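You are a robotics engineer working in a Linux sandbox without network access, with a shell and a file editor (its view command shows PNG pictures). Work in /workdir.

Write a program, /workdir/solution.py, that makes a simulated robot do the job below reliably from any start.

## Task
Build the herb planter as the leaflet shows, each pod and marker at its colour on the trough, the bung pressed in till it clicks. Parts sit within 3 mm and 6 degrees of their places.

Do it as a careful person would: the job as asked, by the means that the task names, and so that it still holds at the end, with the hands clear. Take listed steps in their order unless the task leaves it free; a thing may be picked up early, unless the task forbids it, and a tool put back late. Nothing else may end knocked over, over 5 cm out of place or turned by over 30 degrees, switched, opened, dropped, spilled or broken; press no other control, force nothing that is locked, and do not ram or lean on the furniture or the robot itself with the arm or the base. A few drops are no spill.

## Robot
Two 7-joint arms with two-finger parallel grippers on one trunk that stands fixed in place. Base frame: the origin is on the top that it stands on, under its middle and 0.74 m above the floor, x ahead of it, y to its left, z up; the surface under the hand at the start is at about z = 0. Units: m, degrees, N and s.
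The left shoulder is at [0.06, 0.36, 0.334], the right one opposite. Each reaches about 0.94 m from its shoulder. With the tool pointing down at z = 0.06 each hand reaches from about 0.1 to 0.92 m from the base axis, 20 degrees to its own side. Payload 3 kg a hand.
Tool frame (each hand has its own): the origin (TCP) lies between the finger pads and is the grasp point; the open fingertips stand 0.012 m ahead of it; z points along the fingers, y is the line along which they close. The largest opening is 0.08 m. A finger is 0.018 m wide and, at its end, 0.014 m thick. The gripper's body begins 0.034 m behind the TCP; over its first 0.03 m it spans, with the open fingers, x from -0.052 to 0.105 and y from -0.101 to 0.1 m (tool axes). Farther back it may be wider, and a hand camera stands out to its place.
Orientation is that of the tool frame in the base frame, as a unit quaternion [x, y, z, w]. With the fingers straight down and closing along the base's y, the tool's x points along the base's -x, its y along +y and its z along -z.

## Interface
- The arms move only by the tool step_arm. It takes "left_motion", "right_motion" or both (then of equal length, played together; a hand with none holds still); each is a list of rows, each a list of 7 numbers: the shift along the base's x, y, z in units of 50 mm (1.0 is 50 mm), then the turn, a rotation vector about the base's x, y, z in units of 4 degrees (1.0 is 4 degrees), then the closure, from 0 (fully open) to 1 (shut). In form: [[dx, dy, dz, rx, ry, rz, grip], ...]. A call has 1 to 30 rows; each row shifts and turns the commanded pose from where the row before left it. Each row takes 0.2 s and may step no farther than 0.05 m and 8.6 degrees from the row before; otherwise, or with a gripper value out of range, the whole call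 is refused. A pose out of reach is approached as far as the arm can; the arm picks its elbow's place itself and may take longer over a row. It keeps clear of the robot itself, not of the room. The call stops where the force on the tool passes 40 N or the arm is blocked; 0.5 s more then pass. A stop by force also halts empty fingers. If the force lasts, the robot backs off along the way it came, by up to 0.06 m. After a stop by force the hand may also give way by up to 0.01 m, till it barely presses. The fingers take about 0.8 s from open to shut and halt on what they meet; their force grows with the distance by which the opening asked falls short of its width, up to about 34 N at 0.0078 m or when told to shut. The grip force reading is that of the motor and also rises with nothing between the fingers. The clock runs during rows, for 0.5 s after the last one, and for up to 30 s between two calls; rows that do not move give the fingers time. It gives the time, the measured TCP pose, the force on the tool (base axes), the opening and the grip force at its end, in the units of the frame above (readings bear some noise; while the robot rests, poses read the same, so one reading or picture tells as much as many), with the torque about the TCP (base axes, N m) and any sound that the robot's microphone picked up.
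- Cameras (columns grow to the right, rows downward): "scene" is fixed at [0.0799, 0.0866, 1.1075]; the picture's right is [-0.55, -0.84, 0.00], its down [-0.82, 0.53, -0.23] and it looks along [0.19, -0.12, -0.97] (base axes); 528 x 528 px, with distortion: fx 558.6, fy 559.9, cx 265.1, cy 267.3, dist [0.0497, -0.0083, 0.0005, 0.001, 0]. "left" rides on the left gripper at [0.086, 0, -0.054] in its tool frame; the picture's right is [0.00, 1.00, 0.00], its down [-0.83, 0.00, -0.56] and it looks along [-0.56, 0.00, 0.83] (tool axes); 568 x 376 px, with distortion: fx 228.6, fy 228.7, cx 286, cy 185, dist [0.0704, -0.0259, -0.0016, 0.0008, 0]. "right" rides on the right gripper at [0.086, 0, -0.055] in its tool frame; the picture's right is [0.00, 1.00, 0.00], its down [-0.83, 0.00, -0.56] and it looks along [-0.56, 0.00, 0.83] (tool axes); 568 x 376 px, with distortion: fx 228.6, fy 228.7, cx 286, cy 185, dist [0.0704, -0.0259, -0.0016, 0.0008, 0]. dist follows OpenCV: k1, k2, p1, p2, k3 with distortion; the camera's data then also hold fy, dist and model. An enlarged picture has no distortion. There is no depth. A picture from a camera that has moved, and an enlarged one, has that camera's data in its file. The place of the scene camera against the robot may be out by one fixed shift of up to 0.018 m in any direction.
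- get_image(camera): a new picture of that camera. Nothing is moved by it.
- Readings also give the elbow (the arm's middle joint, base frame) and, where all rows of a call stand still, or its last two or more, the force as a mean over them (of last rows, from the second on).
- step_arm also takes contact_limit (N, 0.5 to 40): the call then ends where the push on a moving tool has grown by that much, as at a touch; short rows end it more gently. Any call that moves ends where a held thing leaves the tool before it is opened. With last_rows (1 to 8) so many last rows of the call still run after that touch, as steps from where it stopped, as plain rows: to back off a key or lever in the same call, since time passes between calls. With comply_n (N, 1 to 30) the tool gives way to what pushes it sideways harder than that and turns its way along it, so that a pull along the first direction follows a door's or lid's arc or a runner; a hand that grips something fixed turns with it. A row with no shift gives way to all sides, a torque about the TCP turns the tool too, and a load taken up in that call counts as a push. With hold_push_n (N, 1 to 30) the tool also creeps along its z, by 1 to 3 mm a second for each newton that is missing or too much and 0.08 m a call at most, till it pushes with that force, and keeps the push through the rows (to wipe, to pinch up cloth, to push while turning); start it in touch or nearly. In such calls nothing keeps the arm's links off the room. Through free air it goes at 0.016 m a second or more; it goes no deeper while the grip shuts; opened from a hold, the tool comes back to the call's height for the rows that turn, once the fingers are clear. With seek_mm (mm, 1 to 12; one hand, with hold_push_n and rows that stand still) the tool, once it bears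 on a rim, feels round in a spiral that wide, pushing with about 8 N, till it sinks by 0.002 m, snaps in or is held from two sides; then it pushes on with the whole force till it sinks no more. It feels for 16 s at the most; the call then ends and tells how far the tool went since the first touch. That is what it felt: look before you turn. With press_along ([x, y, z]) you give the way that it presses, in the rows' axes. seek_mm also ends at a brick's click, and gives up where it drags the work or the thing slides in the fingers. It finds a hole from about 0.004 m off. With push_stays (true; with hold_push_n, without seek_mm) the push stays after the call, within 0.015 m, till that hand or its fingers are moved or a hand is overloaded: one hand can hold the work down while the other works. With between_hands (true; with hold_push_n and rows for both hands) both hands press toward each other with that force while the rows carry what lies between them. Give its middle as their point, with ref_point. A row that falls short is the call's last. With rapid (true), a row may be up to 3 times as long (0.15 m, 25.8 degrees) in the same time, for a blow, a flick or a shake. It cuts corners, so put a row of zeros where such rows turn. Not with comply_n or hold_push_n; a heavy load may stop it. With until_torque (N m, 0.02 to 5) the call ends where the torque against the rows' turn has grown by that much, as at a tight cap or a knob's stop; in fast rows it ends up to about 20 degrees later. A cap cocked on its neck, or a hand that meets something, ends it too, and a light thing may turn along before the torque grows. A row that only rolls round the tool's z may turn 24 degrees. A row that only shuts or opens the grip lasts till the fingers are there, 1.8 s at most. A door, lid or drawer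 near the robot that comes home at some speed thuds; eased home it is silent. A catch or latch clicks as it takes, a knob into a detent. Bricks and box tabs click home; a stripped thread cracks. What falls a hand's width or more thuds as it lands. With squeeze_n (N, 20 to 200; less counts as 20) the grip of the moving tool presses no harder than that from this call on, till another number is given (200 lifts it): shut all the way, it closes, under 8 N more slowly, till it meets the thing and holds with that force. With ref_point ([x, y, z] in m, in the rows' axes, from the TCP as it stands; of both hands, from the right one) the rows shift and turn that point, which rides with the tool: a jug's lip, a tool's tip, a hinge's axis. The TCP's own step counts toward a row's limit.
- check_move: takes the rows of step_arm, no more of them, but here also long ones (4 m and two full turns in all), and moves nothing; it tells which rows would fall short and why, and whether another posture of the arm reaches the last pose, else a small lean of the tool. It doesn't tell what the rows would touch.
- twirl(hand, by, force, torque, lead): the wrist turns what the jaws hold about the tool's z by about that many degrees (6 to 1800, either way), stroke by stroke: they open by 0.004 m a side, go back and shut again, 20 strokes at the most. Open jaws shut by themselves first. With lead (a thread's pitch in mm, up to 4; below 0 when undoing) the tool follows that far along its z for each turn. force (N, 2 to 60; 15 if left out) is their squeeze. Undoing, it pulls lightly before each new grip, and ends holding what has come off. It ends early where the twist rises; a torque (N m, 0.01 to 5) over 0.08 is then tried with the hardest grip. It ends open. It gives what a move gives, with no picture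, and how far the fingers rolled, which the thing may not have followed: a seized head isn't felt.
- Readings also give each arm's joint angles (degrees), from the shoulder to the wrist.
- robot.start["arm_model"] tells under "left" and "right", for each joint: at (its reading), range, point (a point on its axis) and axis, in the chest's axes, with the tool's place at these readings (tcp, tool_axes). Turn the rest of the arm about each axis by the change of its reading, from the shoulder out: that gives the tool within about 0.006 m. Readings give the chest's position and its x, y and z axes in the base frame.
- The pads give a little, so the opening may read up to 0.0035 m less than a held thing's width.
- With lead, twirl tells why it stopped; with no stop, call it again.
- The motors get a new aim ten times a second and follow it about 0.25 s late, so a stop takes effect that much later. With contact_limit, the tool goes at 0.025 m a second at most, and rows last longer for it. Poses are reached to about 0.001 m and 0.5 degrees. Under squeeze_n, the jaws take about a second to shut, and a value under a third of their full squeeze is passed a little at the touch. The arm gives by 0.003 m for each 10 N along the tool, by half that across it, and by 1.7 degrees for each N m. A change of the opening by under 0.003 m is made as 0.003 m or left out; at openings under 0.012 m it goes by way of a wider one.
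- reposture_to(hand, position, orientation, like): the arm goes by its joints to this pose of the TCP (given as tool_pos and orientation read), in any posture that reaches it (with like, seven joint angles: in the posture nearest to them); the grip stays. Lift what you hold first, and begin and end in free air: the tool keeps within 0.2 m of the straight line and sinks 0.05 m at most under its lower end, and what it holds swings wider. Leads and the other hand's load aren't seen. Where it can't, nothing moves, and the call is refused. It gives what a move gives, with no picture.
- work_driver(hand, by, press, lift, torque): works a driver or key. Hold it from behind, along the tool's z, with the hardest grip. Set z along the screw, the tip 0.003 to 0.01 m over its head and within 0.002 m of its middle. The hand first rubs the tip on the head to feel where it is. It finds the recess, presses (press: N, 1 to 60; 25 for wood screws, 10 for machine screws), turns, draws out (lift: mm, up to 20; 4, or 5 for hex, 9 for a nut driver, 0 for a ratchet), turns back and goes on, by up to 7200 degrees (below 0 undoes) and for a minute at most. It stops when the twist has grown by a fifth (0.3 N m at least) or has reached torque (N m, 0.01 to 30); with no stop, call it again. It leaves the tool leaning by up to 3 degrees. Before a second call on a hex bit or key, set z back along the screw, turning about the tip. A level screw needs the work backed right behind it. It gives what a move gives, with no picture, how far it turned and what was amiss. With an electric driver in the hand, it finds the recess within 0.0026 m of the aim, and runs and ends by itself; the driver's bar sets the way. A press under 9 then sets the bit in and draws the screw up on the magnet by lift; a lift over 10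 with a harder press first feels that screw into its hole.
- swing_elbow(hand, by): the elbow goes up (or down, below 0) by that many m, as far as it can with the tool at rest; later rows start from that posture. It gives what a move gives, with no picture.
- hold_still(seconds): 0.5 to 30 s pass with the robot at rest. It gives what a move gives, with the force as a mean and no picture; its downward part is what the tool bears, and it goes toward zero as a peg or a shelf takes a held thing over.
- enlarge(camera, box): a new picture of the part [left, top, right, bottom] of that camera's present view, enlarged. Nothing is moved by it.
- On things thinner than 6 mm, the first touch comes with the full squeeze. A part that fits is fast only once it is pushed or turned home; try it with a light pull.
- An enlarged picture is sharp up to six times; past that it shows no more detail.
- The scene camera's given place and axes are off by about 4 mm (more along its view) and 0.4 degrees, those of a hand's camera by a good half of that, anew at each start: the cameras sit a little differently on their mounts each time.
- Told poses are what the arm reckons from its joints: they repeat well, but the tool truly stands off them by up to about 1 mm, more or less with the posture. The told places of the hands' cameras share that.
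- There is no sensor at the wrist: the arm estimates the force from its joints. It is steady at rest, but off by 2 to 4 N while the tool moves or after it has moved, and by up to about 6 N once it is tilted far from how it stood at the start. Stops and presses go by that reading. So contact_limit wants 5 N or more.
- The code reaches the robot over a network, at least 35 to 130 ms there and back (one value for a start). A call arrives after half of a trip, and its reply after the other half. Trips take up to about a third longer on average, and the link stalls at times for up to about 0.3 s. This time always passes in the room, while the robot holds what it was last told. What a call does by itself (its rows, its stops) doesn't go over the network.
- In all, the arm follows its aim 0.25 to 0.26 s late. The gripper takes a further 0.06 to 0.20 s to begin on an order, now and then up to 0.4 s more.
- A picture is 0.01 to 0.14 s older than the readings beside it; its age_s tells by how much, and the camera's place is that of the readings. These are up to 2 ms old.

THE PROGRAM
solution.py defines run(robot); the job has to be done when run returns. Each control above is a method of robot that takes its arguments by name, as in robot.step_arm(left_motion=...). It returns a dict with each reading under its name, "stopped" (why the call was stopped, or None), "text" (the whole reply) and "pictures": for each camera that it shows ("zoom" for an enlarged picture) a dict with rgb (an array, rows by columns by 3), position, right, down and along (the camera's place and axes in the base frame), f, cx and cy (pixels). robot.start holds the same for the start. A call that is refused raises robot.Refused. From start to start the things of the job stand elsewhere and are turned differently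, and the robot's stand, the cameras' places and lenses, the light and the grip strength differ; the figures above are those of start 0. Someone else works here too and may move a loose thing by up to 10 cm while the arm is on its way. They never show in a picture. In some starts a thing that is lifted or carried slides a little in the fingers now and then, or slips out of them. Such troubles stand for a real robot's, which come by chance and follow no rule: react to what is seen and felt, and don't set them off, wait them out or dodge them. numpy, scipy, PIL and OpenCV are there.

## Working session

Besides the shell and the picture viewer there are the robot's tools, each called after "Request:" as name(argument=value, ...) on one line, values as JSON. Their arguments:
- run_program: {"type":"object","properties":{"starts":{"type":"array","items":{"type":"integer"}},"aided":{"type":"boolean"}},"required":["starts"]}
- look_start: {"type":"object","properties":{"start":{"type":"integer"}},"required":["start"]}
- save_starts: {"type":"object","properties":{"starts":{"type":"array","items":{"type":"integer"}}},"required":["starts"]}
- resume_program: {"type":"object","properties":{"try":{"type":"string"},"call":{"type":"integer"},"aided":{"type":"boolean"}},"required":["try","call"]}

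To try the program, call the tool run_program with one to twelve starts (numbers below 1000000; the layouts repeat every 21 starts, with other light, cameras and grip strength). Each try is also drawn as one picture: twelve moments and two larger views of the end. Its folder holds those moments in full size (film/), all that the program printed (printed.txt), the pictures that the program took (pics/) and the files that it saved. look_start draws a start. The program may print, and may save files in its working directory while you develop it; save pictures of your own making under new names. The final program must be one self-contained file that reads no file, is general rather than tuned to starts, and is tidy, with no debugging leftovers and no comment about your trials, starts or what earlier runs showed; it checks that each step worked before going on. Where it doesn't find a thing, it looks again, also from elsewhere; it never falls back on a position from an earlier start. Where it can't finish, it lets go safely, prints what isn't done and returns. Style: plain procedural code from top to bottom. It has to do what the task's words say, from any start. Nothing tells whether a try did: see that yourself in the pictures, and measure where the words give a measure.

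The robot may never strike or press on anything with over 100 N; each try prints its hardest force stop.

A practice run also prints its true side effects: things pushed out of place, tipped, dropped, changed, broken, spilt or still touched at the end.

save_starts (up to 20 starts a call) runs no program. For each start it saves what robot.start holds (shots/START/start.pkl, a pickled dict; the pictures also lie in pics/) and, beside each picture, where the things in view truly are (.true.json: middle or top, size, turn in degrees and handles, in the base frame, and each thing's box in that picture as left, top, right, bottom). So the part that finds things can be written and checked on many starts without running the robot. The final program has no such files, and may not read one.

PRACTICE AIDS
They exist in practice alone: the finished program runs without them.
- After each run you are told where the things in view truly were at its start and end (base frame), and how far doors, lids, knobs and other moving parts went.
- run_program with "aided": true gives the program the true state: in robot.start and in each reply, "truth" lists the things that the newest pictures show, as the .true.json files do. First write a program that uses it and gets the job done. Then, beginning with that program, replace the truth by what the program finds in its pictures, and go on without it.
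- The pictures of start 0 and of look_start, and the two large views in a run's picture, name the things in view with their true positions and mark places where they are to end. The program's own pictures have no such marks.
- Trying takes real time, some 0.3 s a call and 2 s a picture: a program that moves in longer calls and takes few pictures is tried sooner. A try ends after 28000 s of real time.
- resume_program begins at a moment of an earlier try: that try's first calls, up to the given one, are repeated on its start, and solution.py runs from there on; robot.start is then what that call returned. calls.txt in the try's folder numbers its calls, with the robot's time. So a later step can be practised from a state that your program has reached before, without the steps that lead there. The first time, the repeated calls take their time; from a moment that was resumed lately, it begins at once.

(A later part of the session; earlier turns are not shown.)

```bash
cd /workdir && cat src/10_math.py src/20_parts.py src/25_scene.py src/70_plan.py
```

```text
# ---------------------------------------------------------------- small geometry

UP = np.array([0.0, 0.0, 1.0])
DOWN = np.diag([-1.0, 1.0, -1.0])


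def unit(v):
    v = np.asarray(v, float)
    return v / np.maximum(np.linalg.norm(v, axis=-1, keepdims=True), 1e-12)


def rot(axis, degrees):
    """Rotation matrices about the axis 0, 1 or 2."""
    a = np.radians(np.asarray(degrees, float))
    m = np.zeros(a.shape + (3, 3))
    i, j = (axis + 1) % 3, (axis + 2) % 3
    m[..., axis, axis] = 1
    m[..., i, i] = m[..., j, j] = np.cos(a)
    m[..., j, i] = np.sin(a)
    m[..., i, j] = -np.sin(a)
    return m


def turn(vector):
    return Rotation.from_rotvec(vector, degrees=True).as_matrix()


def turn_between(start, end):
    return Rotation.from_matrix(end[:3, :3] @ start[:3, :3].T).as_rotvec(degrees=True)


def frame(place=(0, 0, 0), axes=np.eye(3)):
    """4 x 4 poses from places and axes."""
    place, axes = np.asarray(place, float), np.asarray(axes, float)
    pose = np.zeros(np.broadcast_shapes(place.shape[:-1], axes.shape[:-2]) + (4, 4))
    pose[..., :3, :3], pose[..., :3, 3], pose[..., 3, 3] = axes, place, 1
    return pose


def inverse(pose):
    back = np.swapaxes(pose[..., :3, :3], -1, -2)
    return frame(-(back @ pose[..., :3, 3:])[..., 0], back)


def trued(pose):
    """The same pose without the rounding errors that pile up in its axes."""
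    return frame(pose[:3, 3], Rotation.from_matrix(pose[:3, :3]).as_matrix())


def carry(pose, points):
    """Points given in a frame, expressed outside it."""
    points = np.asarray(points, float)
    if pose.ndim == 2:
        return points @ pose[:3, :3].T + pose[:3, 3]
    return points @ np.swapaxes(pose[..., :3, :3], -1, -2) + pose[..., None, :3, 3]


def shifted(pose, by):
    pose = pose.copy()
    pose[..., :3, 3] += by
    return pose


def tip_onto(start, end):
    """The least rotation that takes one direction to another."""
    start, end = unit(start), unit(end)
    axis = np.cross(start, end)
    if np.linalg.norm(axis) < 1e-9:
        axis = np.cross(start, [0.8, 0.6, 0.01])
    return turn(unit(axis) * angle(start, end))


def angle(a, b):
    return np.degrees(np.arccos(np.clip((unit(a) * unit(b)).sum(-1), -1, 1)))


def heading(direction):
    return np.degrees(np.arctan2(direction[1], direction[0]))


def wrapped(degrees):
    return (degrees + 180) % 360 - 180


def box(low, high):
    low, high = np.array(low, float), np.array(high, float)
    return 'box', frame((low + high) / 2), (high - low) / 2


def drum(radius, bottom, top, x=0, y=0, top_radius=None):
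    return 'drum', frame([x, y, (bottom + top) / 2]), np.array([radius, top_radius or radius, (top - bottom) / 2])


def placed(pose, solids):
    return [(shape, pose @ at, size) for shape, at, size in solids]


def distance(solids, points, cap=1000.0):
    """Signed distance from points to the nearest of some boxes and drums, up to a cap."""
    flat = points.reshape(-1, 3).astype(np.float32)
    best = np.full(len(flat), cap, np.float32)
    columns = np.ascontiguousarray(flat.T)
    low, high = columns.min(1), columns.max(1)
    for shape, at, size in solids:
        reach = np.abs(at[:3, :3]) @ (size if shape == 'box' else [size[:2].max(), size[:2].max(), size[2]]) + cap
        if (at[:3, 3] - reach > high).any() or (at[:3, 3] + reach < low).any():
            continue
        near = np.abs(columns[0] - np.float32(at[0, 3])) < reach[0]
        near &= np.abs(columns[1] - np.float32(at[1, 3])) < reach[1]
        near &= np.abs(columns[2] - np.float32(at[2, 3])) < reach[2]
        index = np.flatnonzero(near)
        x, y, z = at[:3, :3].T @ (columns[:, index] - at[:3, 3:])
        if shape == 'drum':
            over = np.array([np.hypot(x, y) - np.interp(z, [-size[2], size[2]], size[:2]), np.abs(z) - size[2]])
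        else:
            over = np.abs([x, y, z]) - size[:, None]
        gap = np.sqrt((np.maximum(over, 0) ** 2).sum(0)) + np.minimum(over.max(0), 0)
        best[index] = np.minimum(best[index], gap)
    return best.reshape(points.shape[:-1])


def ray_entry(solid, eye, directions):
    """How far rays go before they enter a solid; infinite where they miss it."""
    shape, at, size = solid
    start, way = (eye - at[:3, 3]) @ at[:3, :3], directions @ at[:3, :3] + 1e-12
    one, two = (-size - start) / way, (size - start) / way
    near, far = np.minimum(one, two), np.maximum(one, two)
    if shape == 'box':
        depth = near.max(1)
        return np.where((depth <= far.min(1)) & (depth > 0), depth, np.inf)
    slope = (size[1] - size[0]) / (2 * size[2])
    radius, growth = size[:2].mean() + slope * start[2], slope * way[:, 2]
    a, b = (way[:, :2] ** 2).sum(1) - growth ** 2, way[:, :2] @ start[:2] - radius * growth
    c = start[:2] @ start[:2] - radius ** 2
    near, far, square = near[:, 2], far[:, 2], b * b - a * c
    side = (-b - np.sqrt(np.abs(square))) / (a + 1e-15)
    depth = np.where(a * near ** 2 + 2 * b * near + c <= 0, near,
                     np.where((square > 0) & (side >= near) & (side <= far), side, np.inf))
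    return np.where(depth > 0, depth, np.inf)


def hidden(solids, eye, points):
    """Which points lie behind a solid, seen from the eye."""
    ranges = np.linalg.norm(points - eye, axis=1)
    directions = (points - eye) / ranges[:, None]
    covered = np.zeros(len(points), bool)
    if len(solids) and len(points):
        centres = np.array([at[:3, 3] for _, at, _ in solids]) - eye
        along = np.clip(centres @ directions.T, 0, ranges)
        misses = (centres ** 2).sum(1)[:, None] - along * (2 * centres @ directions.T - along)
        for solid, miss in zip(solids, misses.min(1)):
            if miss < solid[2] @ solid[2]:
                covered |= ray_entry(solid, eye, directions) < ranges - 1
    return covered
# ---------------------------------------------------------------- the kit

HERBS = ('green', 'purple', 'yellow')
TOP = 72.0
MAT_TOP = 10.0
PITCH = 66.0
POST_PLACES = [(148, 8), (-148, 8)]
LEAFLET_WIDTH = 420


def slab(length, width, bottom, top, x=0, y=0):
    return box([x - length / 2, y - width / 2, bottom], [x + length / 2, y + width / 2, top])


def hole(radius, height, x=0, y=0):
    return 'mark', drum(radius, height - 0.02, height + 0.02, x, y)


# Each kind of part as coloured pieces, standing upright on its own origin. A mark is drawn on a face.
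PIECES = {
    'trough': [('trough', slab(330, 105, TOP - 0.1, TOP)), ('mark', slab(200.7, 58.7, TOP, TOP + 0.02, 0, 8)),
               hole(7.18, TOP, -148, 8), hole(7.18, TOP, 148, 8),
               hole(10.9, TOP, -121, -30), hole(10.07, TOP, 121, -30),
               *[('mark', slab(12.5, 4.5, TOP, TOP + 0.02, k * PITCH, -39)) for k in (-1, 0, 1)]],
    'plate': [('cream', slab(199.8, 57.6, 0, 15))] + [hole(21.4, z, k * PITCH) for k in (-1, 0, 1) for z in (0, 15)],
    'basket': [('black', drum(25.9, 47, 55)), ('black', drum(16.95, 0, 47, top_radius=21)), hole(19.45, 55)],
    'dome': [('cream', drum(8, 39, 51.6)), ('cream', drum(8, 51.6, 53, top_radius=6.5)), ('clear', drum(29.5, 0, 34)),
             ('clear', drum(29.5, 34, 39, top_radius=24))],
    'bung': [('orange', drum(13.75, 8, 19.6)), ('orange', drum(13.75, 19.6, 20.6, top_radius=12.75)),
             ('orange', drum(10.6, 1.5, 8)), ('orange', drum(9.1, 0, 1.5, top_radius=10.6))],
    'tube': [('teal', drum(7.2, 0, 84)), ('glass', drum(9.8, 0.3, 83.7))],
    'float': [('red', drum(6.3, 80.2, 100)), ('red', drum(4.1, 78, 80.2, top_radius=6.3)), ('red', drum(2.4, 22, 78)),
              ('white', drum(6.7, 1, 22)), ('white', drum(5.7, 0, 1, top_radius=6.7))],
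    'post': [('wood', drum(7, 2, 158)), ('wood', drum(5.5, 0, 2, top_radius=7)), ('wood', drum(4, 158, 168.5)),
             ('wood', drum(4, 168.5, 170, top_radius=2.7))],
    'bar': [('white', slab(330, 32, 0, 13)), ('mark', slab(240, 8, 13.4, 13.42)),
            *[hole(4.57, z, x) for x in (-148, 148) for z in (0, 13)]],
}
for herb in HERBS:
    PIECES[herb + ' pod'] = [(herb, drum(17.4, 54, 62)), (herb, drum(17.4, 62, 63, top_radius=16.3)),
                             ('brown', drum(17.38, 43, 54)), ('brown', drum(13.6, 1, 43, top_radius=17.38)),
                             ('brown', drum(12.5, 0, 1, top_radius=13.6))]
    PIECES[herb + ' marker'] = [(herb, slab(33.8, 3.5, 16.25, 45.8)), (herb, slab(12, 3.5, 0.2, 16.25))]


def solids_of(kind):
    return [solid for colour, solid in PIECES[kind] if colour != 'mark']


@lru_cache(None)
def corners_of(kind):
    """The corners of the box that just holds a part."""
    halves = [(at[:3, 3], size if shape == 'box' else np.array([size[:2].max(), size[:2].max(), size[2]]))
              for shape, at, size in solids_of(kind)]
    ends = np.min([middle - half for middle, half in halves], 0), np.max([middle + half for middle, half in halves], 0)
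    return np.array([[ends[i][0], ends[j][1], ends[k][2]] for i in (0, 1) for j in (0, 1) for k in (0, 1)])


def middle_of(kind):
    return corners_of(kind).mean(0)


def span_of(kind):
    return np.ptp(corners_of(kind), axis=0).max()


# The mat, the stands of the lamp bar, the holders and what stands in them, in the frame of the trough as it is found.
GROUND = [slab(779, 299, -5, MAT_TOP, 0, 2)] + [slab(14, 24, 10, 48, u, 117.3) for u in (-125, 125)]
HOLDERS = [drum(13, 10, 28, -290, 72), drum(13, 10, 28, -355, 72),
           drum(12, 10, 28, -355, -28), drum(15, 10, 28, -355, -93),
           *[slab(42, 14, 10, 27, -290, v) for v in (2, -53, -108)],
           *[drum(22, 10, 19, -225, v) for v in (-92.5, -17.5, 57.5)]]
HOLDER_PLACES = {'post': [(-290, 72, 10), (-355, 72, 10)], 'float': [(-355, -28, 10)], 'tube': [(-355, -93, 10)],
                 'marker': [(-290, v, 11) for v in (2, -53, -108)], 'bar': [(0, 117.3, 49)]}
TROUGH_WALLS = [box([-165, -52.5, 0], [165, -21.4, TOP]), box([-165, 37.4, 0], [165, 52.5, TOP]), slab(330, 105, 0, 18),
                box([-165, -52.5, 0], [-100.4, 52.5, TOP]), box([100.4, -52.5, 0], [165, 52.5, TOP])]

# Where each kind belongs on the trough (the height of its bottom) and the height of the rim that it has to pass.
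SEAT_HEIGHTS = {'plate': (66, TOP), 'basket': (35, 81), 'pod': (39, 90), 'dome': (81, 102), 'marker': (56, TOP),
                'bung': (64, TOP), 'tube': (18, TOP), 'float': (18, 102), 'post': (18, TOP), 'bar': (176, 188)}

# The parts that stand out of the finished trough, where they can be knocked off.
STANDING = ('dome', 'marker', 'float', 'post')

# The tilts at which each kind can come to rest.
RESTS = {'plate': [0, 90], 'basket': [0, 80, 180], 'pod': [0, 84, 180], 'dome': [0, 90, 139], 'marker': [0, 90],
         'bung': [0, 61, 90, 180], 'tube': [0, 90], 'float': [0, 90], 'post': [0, 90], 'bar': [0, 90, 180]}


def family(kind):
    return kind.split()[-1]


def nearest_rest(kind, tilt):
    """The tilt to which a part settles from another. The bar stays on its narrow edge only from close by."""
    return min(RESTS[family(kind)], key=lambda rest: abs(rest - tilt) * (3 if (kind, rest) == ('bar', 90) else 1))


def depth_of(kind):
    """How far a part goes down from the rim to its seat."""
    bottom, rim = SEAT_HEIGHTS[family(kind)]
    return rim - bottom


def is_round(kind):
    return solids_of(kind)[0][0] == 'drum'


@lru_cache(None)
def surface_of(kind, spacing=5.0):
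    """Points all over a part's surface."""
    clouds = []
    for shape, at, size in solids_of(kind):
        steps = [np.linspace(-1, 1, int(2 * half / spacing) + 2) for half in size]
        if shape == 'box':
            cloud = np.stack(np.meshgrid(*steps), -1).reshape(-1, 3)
            cloud = cloud[np.abs(cloud).max(1) == 1] * size
        else:
            around = np.linspace(0, 2 * np.pi, 4 * int(1.5 * size[0] / spacing + 2), endpoint=False)
            rings = [(np.interp(z, [-1, 1], size[:2]), z * size[2]) for z in steps[2]]
            rings += [(share * size[k], z * size[2]) for k, z in enumerate((-1, 1)) for share in (0.3, 0.65)]
            cloud = np.array([(r * np.cos(a), r * np.sin(a), z) for r, z in rings for a in around])
        clouds.append(carry(at, cloud))
    return np.vstack(clouds)


def tilt_of(pose):
    return angle(pose[..., :3, 2], UP)


def resting(kind, tilt, yaw, spot):
    """A part's pose with its middle over a spot and its lowest point at the spot's height."""
    axes = rot(2, yaw) @ rot(0, tilt)
    place = np.array(spot, float) - axes @ middle_of(kind)
    place[2] = spot[2] - (surface_of(kind) @ axes[2]).min()
    return frame(place, axes)
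# ---------------------------------------------------------------- what stands where

# What is known at the moment: the robot's last readings, the hands' state and the things' poses.
now = {}

# The robot's own fixed parts, the table, and the space below, beyond and above that travelling arms stay out of.
BODY = ([box([-160, -35, 90], [82, 35, 150]), drum(52, 0, 100), box([-400, -35, 100], [30, 35, 450]),
         box([-400, -50, 450], [-40, 50, 1100])]
        + [solid for y in (-360, 360) for solid in (drum(78, 0, 145, 60, y), box([-100, y - 92, 0], [76, y + 92, 14]))])
TABLE = box([-400, -1200, -100], [1000, 1200, 0])
FENCE = [box([100, -700, 0], [700, 500, 76]), box([790, -1200, 0], [1300, 1200, 1500]),
         box([-400, -1200, 920], [1300, 1200, 1500])]

# Room left for the kit and the leaflet until they have been seen. The leaflet is always the last of the fixtures.
UNSEEN = [box([140, -600, 0], [520, 400, 110]), box([320, 80, 0], [460, 400, 185]),
          box([520, -450, 0], [800, 300, 200]), box([570, -450, 0], [800, 300, 320])]


class Setback(Exception):
    """Something did not go as planned, and the step has to be tried afresh."""


def things_around(part=None):
    """The trough and the parts whose places are known, but for one, as solids."""
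    solids = [] if now['trough'] is None else placed(now['trough'], TROUGH_WALLS)
    for other in now['parts']:
        if other is not part and other['pose'] is not None:
            solids += placed(other['pose'], solids_of(other['kind']))
    return solids


def leaflet_solids():
    return now['fixtures'][-1:]


def solids_around(part=None):
    return [TABLE] + BODY + now['fixtures'] + things_around(part)


def lost_parts():
    return [part for part in now['parts'] if part['pose'] is None]


def parts_at(step):
    return [part for part in now['parts'] if part['seat'] is step]


def doubt(families):
    """Has the seated parts of some families checked again."""
    for part in now['parts']:
        part['checked'] &= family(part['kind']) not in families


def haunts():
    """The columns of space in which the lost parts were last seen."""
    clouds = [carry(part['last pose'], corners_of(part['kind'])) for part in lost_parts()
              if part['last pose'] is not None]
    return [box([*(cloud.min(0)[:2] - 5), 0], np.minimum(cloud.max(0) + 5, [1e4, 1e4, 190])) for cloud in clouds]


def box_of(part):
    return carry(part['pose'], corners_of(part['kind']))


def lose(part, why):
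< truncated lines 356-449 >
...s @ rot(1, tilt) @ DOWN
                tool = frame(point - axes @ [side, 0, ahead], axes)
                blind = kind == 'bar' and point[0] * axes[0, 0] < 0
                if not blind and own_gap(kind, tool, width + 7) > 2:
                    holds.append({'tool': tool, 'width': width, 'leeway': max(0, 6 - ahead),
                                  'cost': cost + abs(side) / 2.5 + (ahead - depth) / 2})
    return holds


def fallen_bar_holds():
    """More holds for the bar, flat or on its edge: in its middle or, with the hand leaning outward, at its ends."""
    holds = []
    for end, roll, spin in product((0, 180), (0, 90, -90), (0, 180)):
        side = frame(middle_of('bar'), rot(2, end) @ rot(0, roll))
        for along, lean in [(0, 0), *product((140, 150, 158), (15, 30, 45, 58))]:
            pads = side @ frame([along, 0, 11 if roll else 2], rot(1, lean) @ rot(2, spin) @ DOWN)
            holds.append({'tool': pads @ frame(-8 * UP), 'width': 13 if roll else 32, 'leeway': 0, 'cost': 5 + along / 9})
    return holds


def tight_holds(part, grip):
    """For a round part that stands too near to something for the usual holds: the roomiest of many random ones."""
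    kind, solids, chance = part['kind'], solids_around(part), np.random.default_rng(3)
    point, width, depth, _ = grip
    low, high = np.array([-360, -14, -180, -6, depth]), np.array([360, 14, 180, 6, 12])
    trials = chance.uniform(low, high, (40000, 5))
    for scatter in (1, 0.6, 0.4, 0.2):
        spin, roll, tilt, side, ahead = trials.T[..., None]
        axes = (rot(2, spin) @ rot(0, roll) @ rot(1, tilt) @ DOWN)[:, 0]
        holds = frame(point - side * axes[:, :, 0] - ahead * axes[:, :, 2], axes)
        usable = lean_cost(part['pose'] @ holds) < np.inf
        trials, holds, tools = trials[usable], holds[usable], part['pose'] @ holds[usable]
        room = np.min([ball_gap(solids, tools, PALM_BALLS, 10) - 2.4, ball_gap(BODY, tools, HULL_BALLS) - 26,
                       3 * ball_gap(solids, tools, finger_balls(width + SPARE_OPENING), 4) - 2,
                       3 * own_gap(kind, holds, width + 8) - 2], 0)
        roll, side, ahead = np.abs(trials[:, [1, 3, 4]]).T
        cover = np.min([9 - side, 12 - ahead, (17.5 - side - ahead) / np.sqrt(2)], 0)
        costs = roll / 2 + np.maximum(0, 6 - room) + 6 * np.maximum(0, 1 - room) + 2 * np.maximum(0, 4 - cover)
        best = np.argsort(costs)[:300]
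        changes = scatter * chance.normal(0, [6, 3, 5, 2, 1], (15, len(best), 5))
        trials = np.clip(trials[best] + changes, low, high).reshape(-1, 5)
    return [{'tool': holds[k], 'width': width, 'leeway': 0, 'cost': costs[k]} for k in best if room[k] > 0]


def lean_cost(tools):
    """Low for a hand that points down and closes level; infinite where it leans too far."""
    lean, slope = angle(tools[..., :3, 2], -UP), np.abs(90 - angle(tools[..., :3, 1], UP))
    return np.where((lean < STEEPEST) & (slope < 27), lean / 10 + (lean / 35) ** 2 + slope / 4, np.inf)


def approaches(part, poses, hold, opening, costs, watch):
    """The free ways of the hand down to a part in one of these poses, with the points to watch in view. Each is a
    cost, the part's pose, and the tool's poses at the part and above it."""
    kind, solids = part['kind'], solids_around(part)
    balls = np.vstack([PALM_BALLS, finger_balls(opening)])
    wanted = np.where(balls[:, 2] < -33, 12, np.where(balls[:, 2] > 5, 1.5, 4.5))
    loaded = np.vstack([balls, load_balls(kind, inverse(hold['tool']))])
    costs = costs + lean_cost(poses @ hold['tool'])
    poses, costs = poses[costs < np.inf], costs[costs < np.inf]
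    if not len(poses):
        return []
    tools, found = poses @ hold['tool'], []
    free = (ball_gap(solids, tools, balls, 3) > 0.4) & (ball_gap(BODY, tools, finger_balls(opening)) > 20)
    for pose, cost in zip(poses[free], costs[free]):
        tool = pose @ hold['tool']
        path = np.array([shifted(tool, height * unit(UP - tool[2, 1] * tool[:3, 1])) for height in HEIGHTS])
        gaps = distance(solids, carry(path, loaded[:, :3]), 45) - loaded[:, 3]
        above = (gaps.min(1) > 17) & ((carry(path, loaded[:, :3])[..., 2] - loaded[:, 3]).min(1) > 94)
        above &= own_gap(kind, inverse(pose) @ path, opening) >= 3
        above &= HEIGHTS >= 40
        top = above.argmax()
        gaps = gaps[:top + 1, :len(balls)].min(0)
        if not above.any() or (gaps < wanted / 5).any() or own_gap(kind, inverse(pose) @ path, opening).min() < 0.2:
            continue
        eyes = (path[[3, top]] @ MOUNT['left'])[:, :3, 3]
        unseen = np.mean([hidden(solids, eye, carry(pose, watch)) for eye in eyes])
        cramped = np.maximum(0, 1 - gaps / wanted).max()
        found.append((cost + 10 * cramped ** 2 + 16 * unseen ** 2, pose, tool, path[top]))
    return found


def stance(hand, part, ways, near):
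    """Of some ways down to a part, the one that an arm takes best from a posture; None if it can take none."""
    ways = [(cost + np.sum(miss_cost(hand, np.array([tool, top]))), pose, tool, top) for cost, pose, tool, top in ways]
    options = [(way, postures(hand, way[3], np.arange(-197.0, 108, 6))) for way in ways]
    options = [(way, joints) for way, found in options for joints in found[joint_room(found) > 6]]
    if not options:
        return None
    joints = np.array([joints for _, joints in options])
    costs = [way[0] for way, _ in options] + posture_cost(hand, joints) + np.abs(joints - near).max(1) / 70
    order = np.argsort(costs)[:150]
    solids, best = solids_around(part), None
    for k in order[arm_gap(hand, joints[order], solids, REST) > 13][:16]:
        if best and costs[k] >= best['cost']:
            break
        _, pose, tool, top = options[k][0]
        track = follow(hand, joints[k], [shifted(top, (tool - top)[:3, 3] * share) for share in (1 / 3, 2 / 3, 1)])
        if track is not None and arm_gap(hand, track, solids, REST).min() > 10:
            cost = costs[k] + max(0, posture_cost(hand, track[-1]) - posture_cost(hand, joints[k]))
            cost += max(0, 35 - self_gap(hand, track, REST).min()) / 5
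            if best is None or cost < best['cost']:
                best = {'cost': cost, 'pose': pose, 'tool': tool, 'top': top, 'joints': joints[k]}
    return best


def ways_to_take(part, hold):
    poses, watch = part['pose'] @ turns_of(part['kind']), surface_of(part['kind'])[::37]
    return approaches(part, poses, hold, hold['width'] + SPARE_OPENING, np.zeros(len(poses)), watch)


def ways_to_put(part, hold, goal):
    """Where the fingers would be in the way at its seat, a part may be let go short of it."""
    opening, ways = hold['width'] + SPARE_OPENING, []
    shorts = [short for short in (0, 2.5, 6, 12) if short < depth_of(part['kind']) / 3] if goal['step'] else [0]
    for short in shorts:
        poses = shifted(goal['poses'], short * UP)
        found = approaches(part, poses, hold, opening, goal['costs'] + 1.5 * short, goal['watch'])
        ways += found
        if len(found) > len(goal['poses']) // 3:
            break
    return ways


def cheapest(plans):
    return min(filter(None, plans), key=lambda plan: plan['cost'], default=None)


def plan_move(part, goal, holds=None):
    """The best hand, hold and stance for taking a part so that it can be put at its goal; None if there is none."""
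    starts = part['pose'] @ turns_of(part['kind'])
    holds = holds_of(part['kind']) if holds is None else holds
    bounds = [hold['cost'] + lean_cost(starts @ hold['tool']).min()
              + np.min(goal['costs'] + lean_cost(goal['poses'] @ hold['tool']), initial=np.inf) for hold in holds]
    plans = []
    for k in np.argsort(bounds):
        if bounds[k] == np.inf or len(plans) > 5 or (plans and bounds[k] + 7 > min(plan['cost'] for plan in plans)):
            break
        takes = ways_to_take(part, holds[k])
        puts = takes and ways_to_put(part, holds[k], goal)
        for hand in HANDS if puts else []:
            taking = stance(hand, part, takes, joints_of(hand))
            putting = taking and stance(hand, part, puts, taking['joints'])
            if putting:
                cost = holds[k]['cost'] + taking['cost'] + putting['cost']
                plans.append(dict(taking, part=part, hand=hand, hold=holds[k], goal=goal, cost=cost))
    return cheapest(plans)


def seat_goal(part, step):
    """A part's seat on the trough as a goal. Flat parts keep the way they face, where they can, unless the seat is
    only a spare one."""
    kind, around = part['kind'], np.radians(np.arange(0, 360, 30))
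    watch = np.stack([14 * np.cos(around), 14 * np.sin(around), np.full(12, depth_of(kind) + 2)], 1)
    any_way = is_round(kind) or step['spare']
    poses = seat_pose(step) @ frame(axes=rot(2, np.arange(0, 360, 15 if any_way else 180)))
    costs = 6.0 * (poses[:, :3, 0] @ part['pose'][:3, 0] < -0.5) * (not any_way) + EASY * step['spare']
    return {'step': step, 'poses': poses, 'costs': costs, 'watch': watch}


def room_at(part, points):
    """How far some points are from all but the ground and a part."""
    return distance(BODY + now['fixtures'][1:] + things_around(part), points, 110)


def free_spots(part, count):
    """Places on the mat or the table, well away from other things, where a part can be set down."""
    spots = [(u, v, MAT_TOP) for u in range(-360, 341, 20) for v in range(-100, 121, 20)]
    spots = carry(now['mat'], spots + [(u, v, 0) for u in range(-200, 321, 20) for v in (-185, -205)])
    room = room_at(part, spots + 15 * UP)
    merit = room - np.linalg.norm(spots - part['pose'][:3, 3], axis=1) / 12 - np.maximum(0, 260 - spots[:, 0]) / 5
    merit[room < min(span_of(part['kind']) / 2 + 15, 100)] = -np.inf
    chosen = []
    while len(chosen) < count and merit.max() > -np.inf:
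        chosen.append(spots[merit.argmax()])
        merit[np.linalg.norm(spots - chosen[-1], axis=1) < 70] = -np.inf
    return chosen


@lru_cache(None)
def handy_holds(kind, tilt):
    """A few holds by which a part that rests alone at a tilt can be taken and turned toward upright."""
    slant = tilt - min(tilt / 2, 45)
    holds = sorted(holds_of(kind), key=lambda hold: abs(angle(hold['tool'][:3, 2], -UP) - slant) / 3 + hold['cost'])
    alone = {'kind': kind, 'pose': resting(kind, tilt, 0, [500, 1000, 0])}
    return list(islice((hold for hold in holds if ways_to_take(alone, hold)), 4))


def handiness(part, tilt, yaw, spot):
    """The cost of taking a part again after it has been left on a spot."""
    before, part['pose'] = part['pose'], resting(part['kind'], tilt, yaw, spot)
    ways = [way for hold in handy_holds(part['kind'], tilt) for way in ways_to_take(part, hold)]
    stances = [stance(hand, part, ways, FOLDED) for hand in HANDS]
    part['pose'] = before
    return min([chosen['cost'] for chosen in stances if chosen] + [60]) + tilt / 8


def spot_goal(part, tilt):
    """Free spots as a goal, with a part resting there at a tilt or so near it that it settles."""
    kind, poses, costs = part['kind'], [], []
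    offs = [0, 64] if kind == 'bar' else [0] if span_of(kind) > 70 else [0, -10, 10, 24] if tilt else [0, 10]
    options = []
    for spot in free_spots(part, 4):
        yaws = [yaw for yaw in range(0, 360, 30)
                if room_at(part, carry(resting(kind, tilt, yaw, spot), surface_of(kind, 11.0))).min() > 10]
        alike = is_round(kind) and tilt % 180 == 0 and handiness(part, tilt, 0, spot)
        options += [(alike or handiness(part, tilt, yaw, spot), yaw, spot) for yaw in yaws]
    for cost, yaw, spot in sorted(options, key=lambda option: option[0])[:24]:
        for off in [off for off in offs if nearest_rest(kind, tilt + off) == tilt]:
            for spin in (90, 270) if is_round(kind) and tilt + off else (0,):
                poses.append(resting(kind, tilt + off, yaw, spot) @ frame(axes=rot(2, spin)))
                costs.append(cost + abs(off) / 4)
    return {'step': None, 'poses': np.reshape(poses, (-1, 4, 4)), 'costs': np.array(costs),
            'watch': middle_of(kind)[None]}


def resting_goals(part, tilt):
    """Where a part can be left for a while at a tilt. A marker stands only in a hole, such as those of the posts, and
    the bar may go back on its stands."""
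    kind, stands = part['kind'], now['mat'] @ frame(HOLDER_PLACES['bar'][0], rot(2, np.array([0, 180])))
    if family(kind) == 'marker' and not tilt:
        return [seat_goal(part, {'kind': kind, 'place': place, 'spare': True}) for place in POST_PLACES]
    goals = [spot_goal(part, tilt)]
    if kind == 'bar' and not tilt and np.linalg.norm((part['pose'] - stands[0])[:3, 3]) > 30:
        goals.insert(0, {'step': None, 'poses': stands, 'costs': np.zeros(2), 'watch': middle_of(kind)[None]})
    return goals


def plan_to_spot(part):
    """A move after which a part lies better: nearer to upright, or in a roomier place. The more often it has been
    shifted, the less another move is worth that leaves its tilt as it is."""
    kind, tilt_now = part['kind'], tilt_of(part['pose'])
    goals = [(tilt, goal) for tilt in RESTS[family(kind)] if tilt < tilt_now + 12 for goal in resting_goals(part, tilt)]
    holds = holds_of(kind) + (fallen_bar_holds() if kind == 'bar' else [])
    plans = [(tilt, plan_move(part, goal, holds)) for tilt, goal in goals]
    for grip in TIGHT_GRIPS.get(kind, GRIPS[family(kind)]) if is_round(kind) else []:
        if not any(plan for _, plan in plans):
            plans = [(tilt, plan_move(part, goal, tight_holds(part, grip))) for tilt, goal in goals[-1:]]
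    plans = [(tilt, dict(plan, cost=plan['cost'] + 15 * part['shifts'] * (tilt > tilt_now - 12)))
             for tilt, plan in plans if plan]
    return min(plans, key=lambda entry: entry[1]['cost'] + entry[0] / 4)[1] if plans else None


def plan_to_clear(part, step):
    """A move that takes away the loose neighbour which keeps the hands from a part."""
    loose = [other for other in now['parts']
             if other is not part and other['pose'] is not None and other['seat'] is None]
    for other in sorted(loose, key=lambda other: np.linalg.norm((other['pose'] - part['pose'])[:2, 3]))[:4]:
        pose, other['pose'] = other['pose'], None
        helps = plan_move(part, seat_goal(part, step)) or plan_to_spot(part)
        other['pose'] = pose
        plan = helps and plan_to_spot(other)
        if plan:
            return plan
    return None


def plan_step(step, parts):
    """The next move for a step: of one of these parts to its seat, or, where that is hard, one that prepares for it."""
    parts, best = sorted(parts, key=lambda part: -part['pose'][0, 3]), None
    for part in parts:
        if best is None or best['cost'] > EASY:
            best = cheapest([best, plan_move(part, seat_goal(part, step))])
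    if best is None or best['cost'] > HARD:
        best = cheapest([best] + [plan_to_spot(part) for part in parts])
    return best or cheapest(plan_to_clear(part, step) for part in parts)
```

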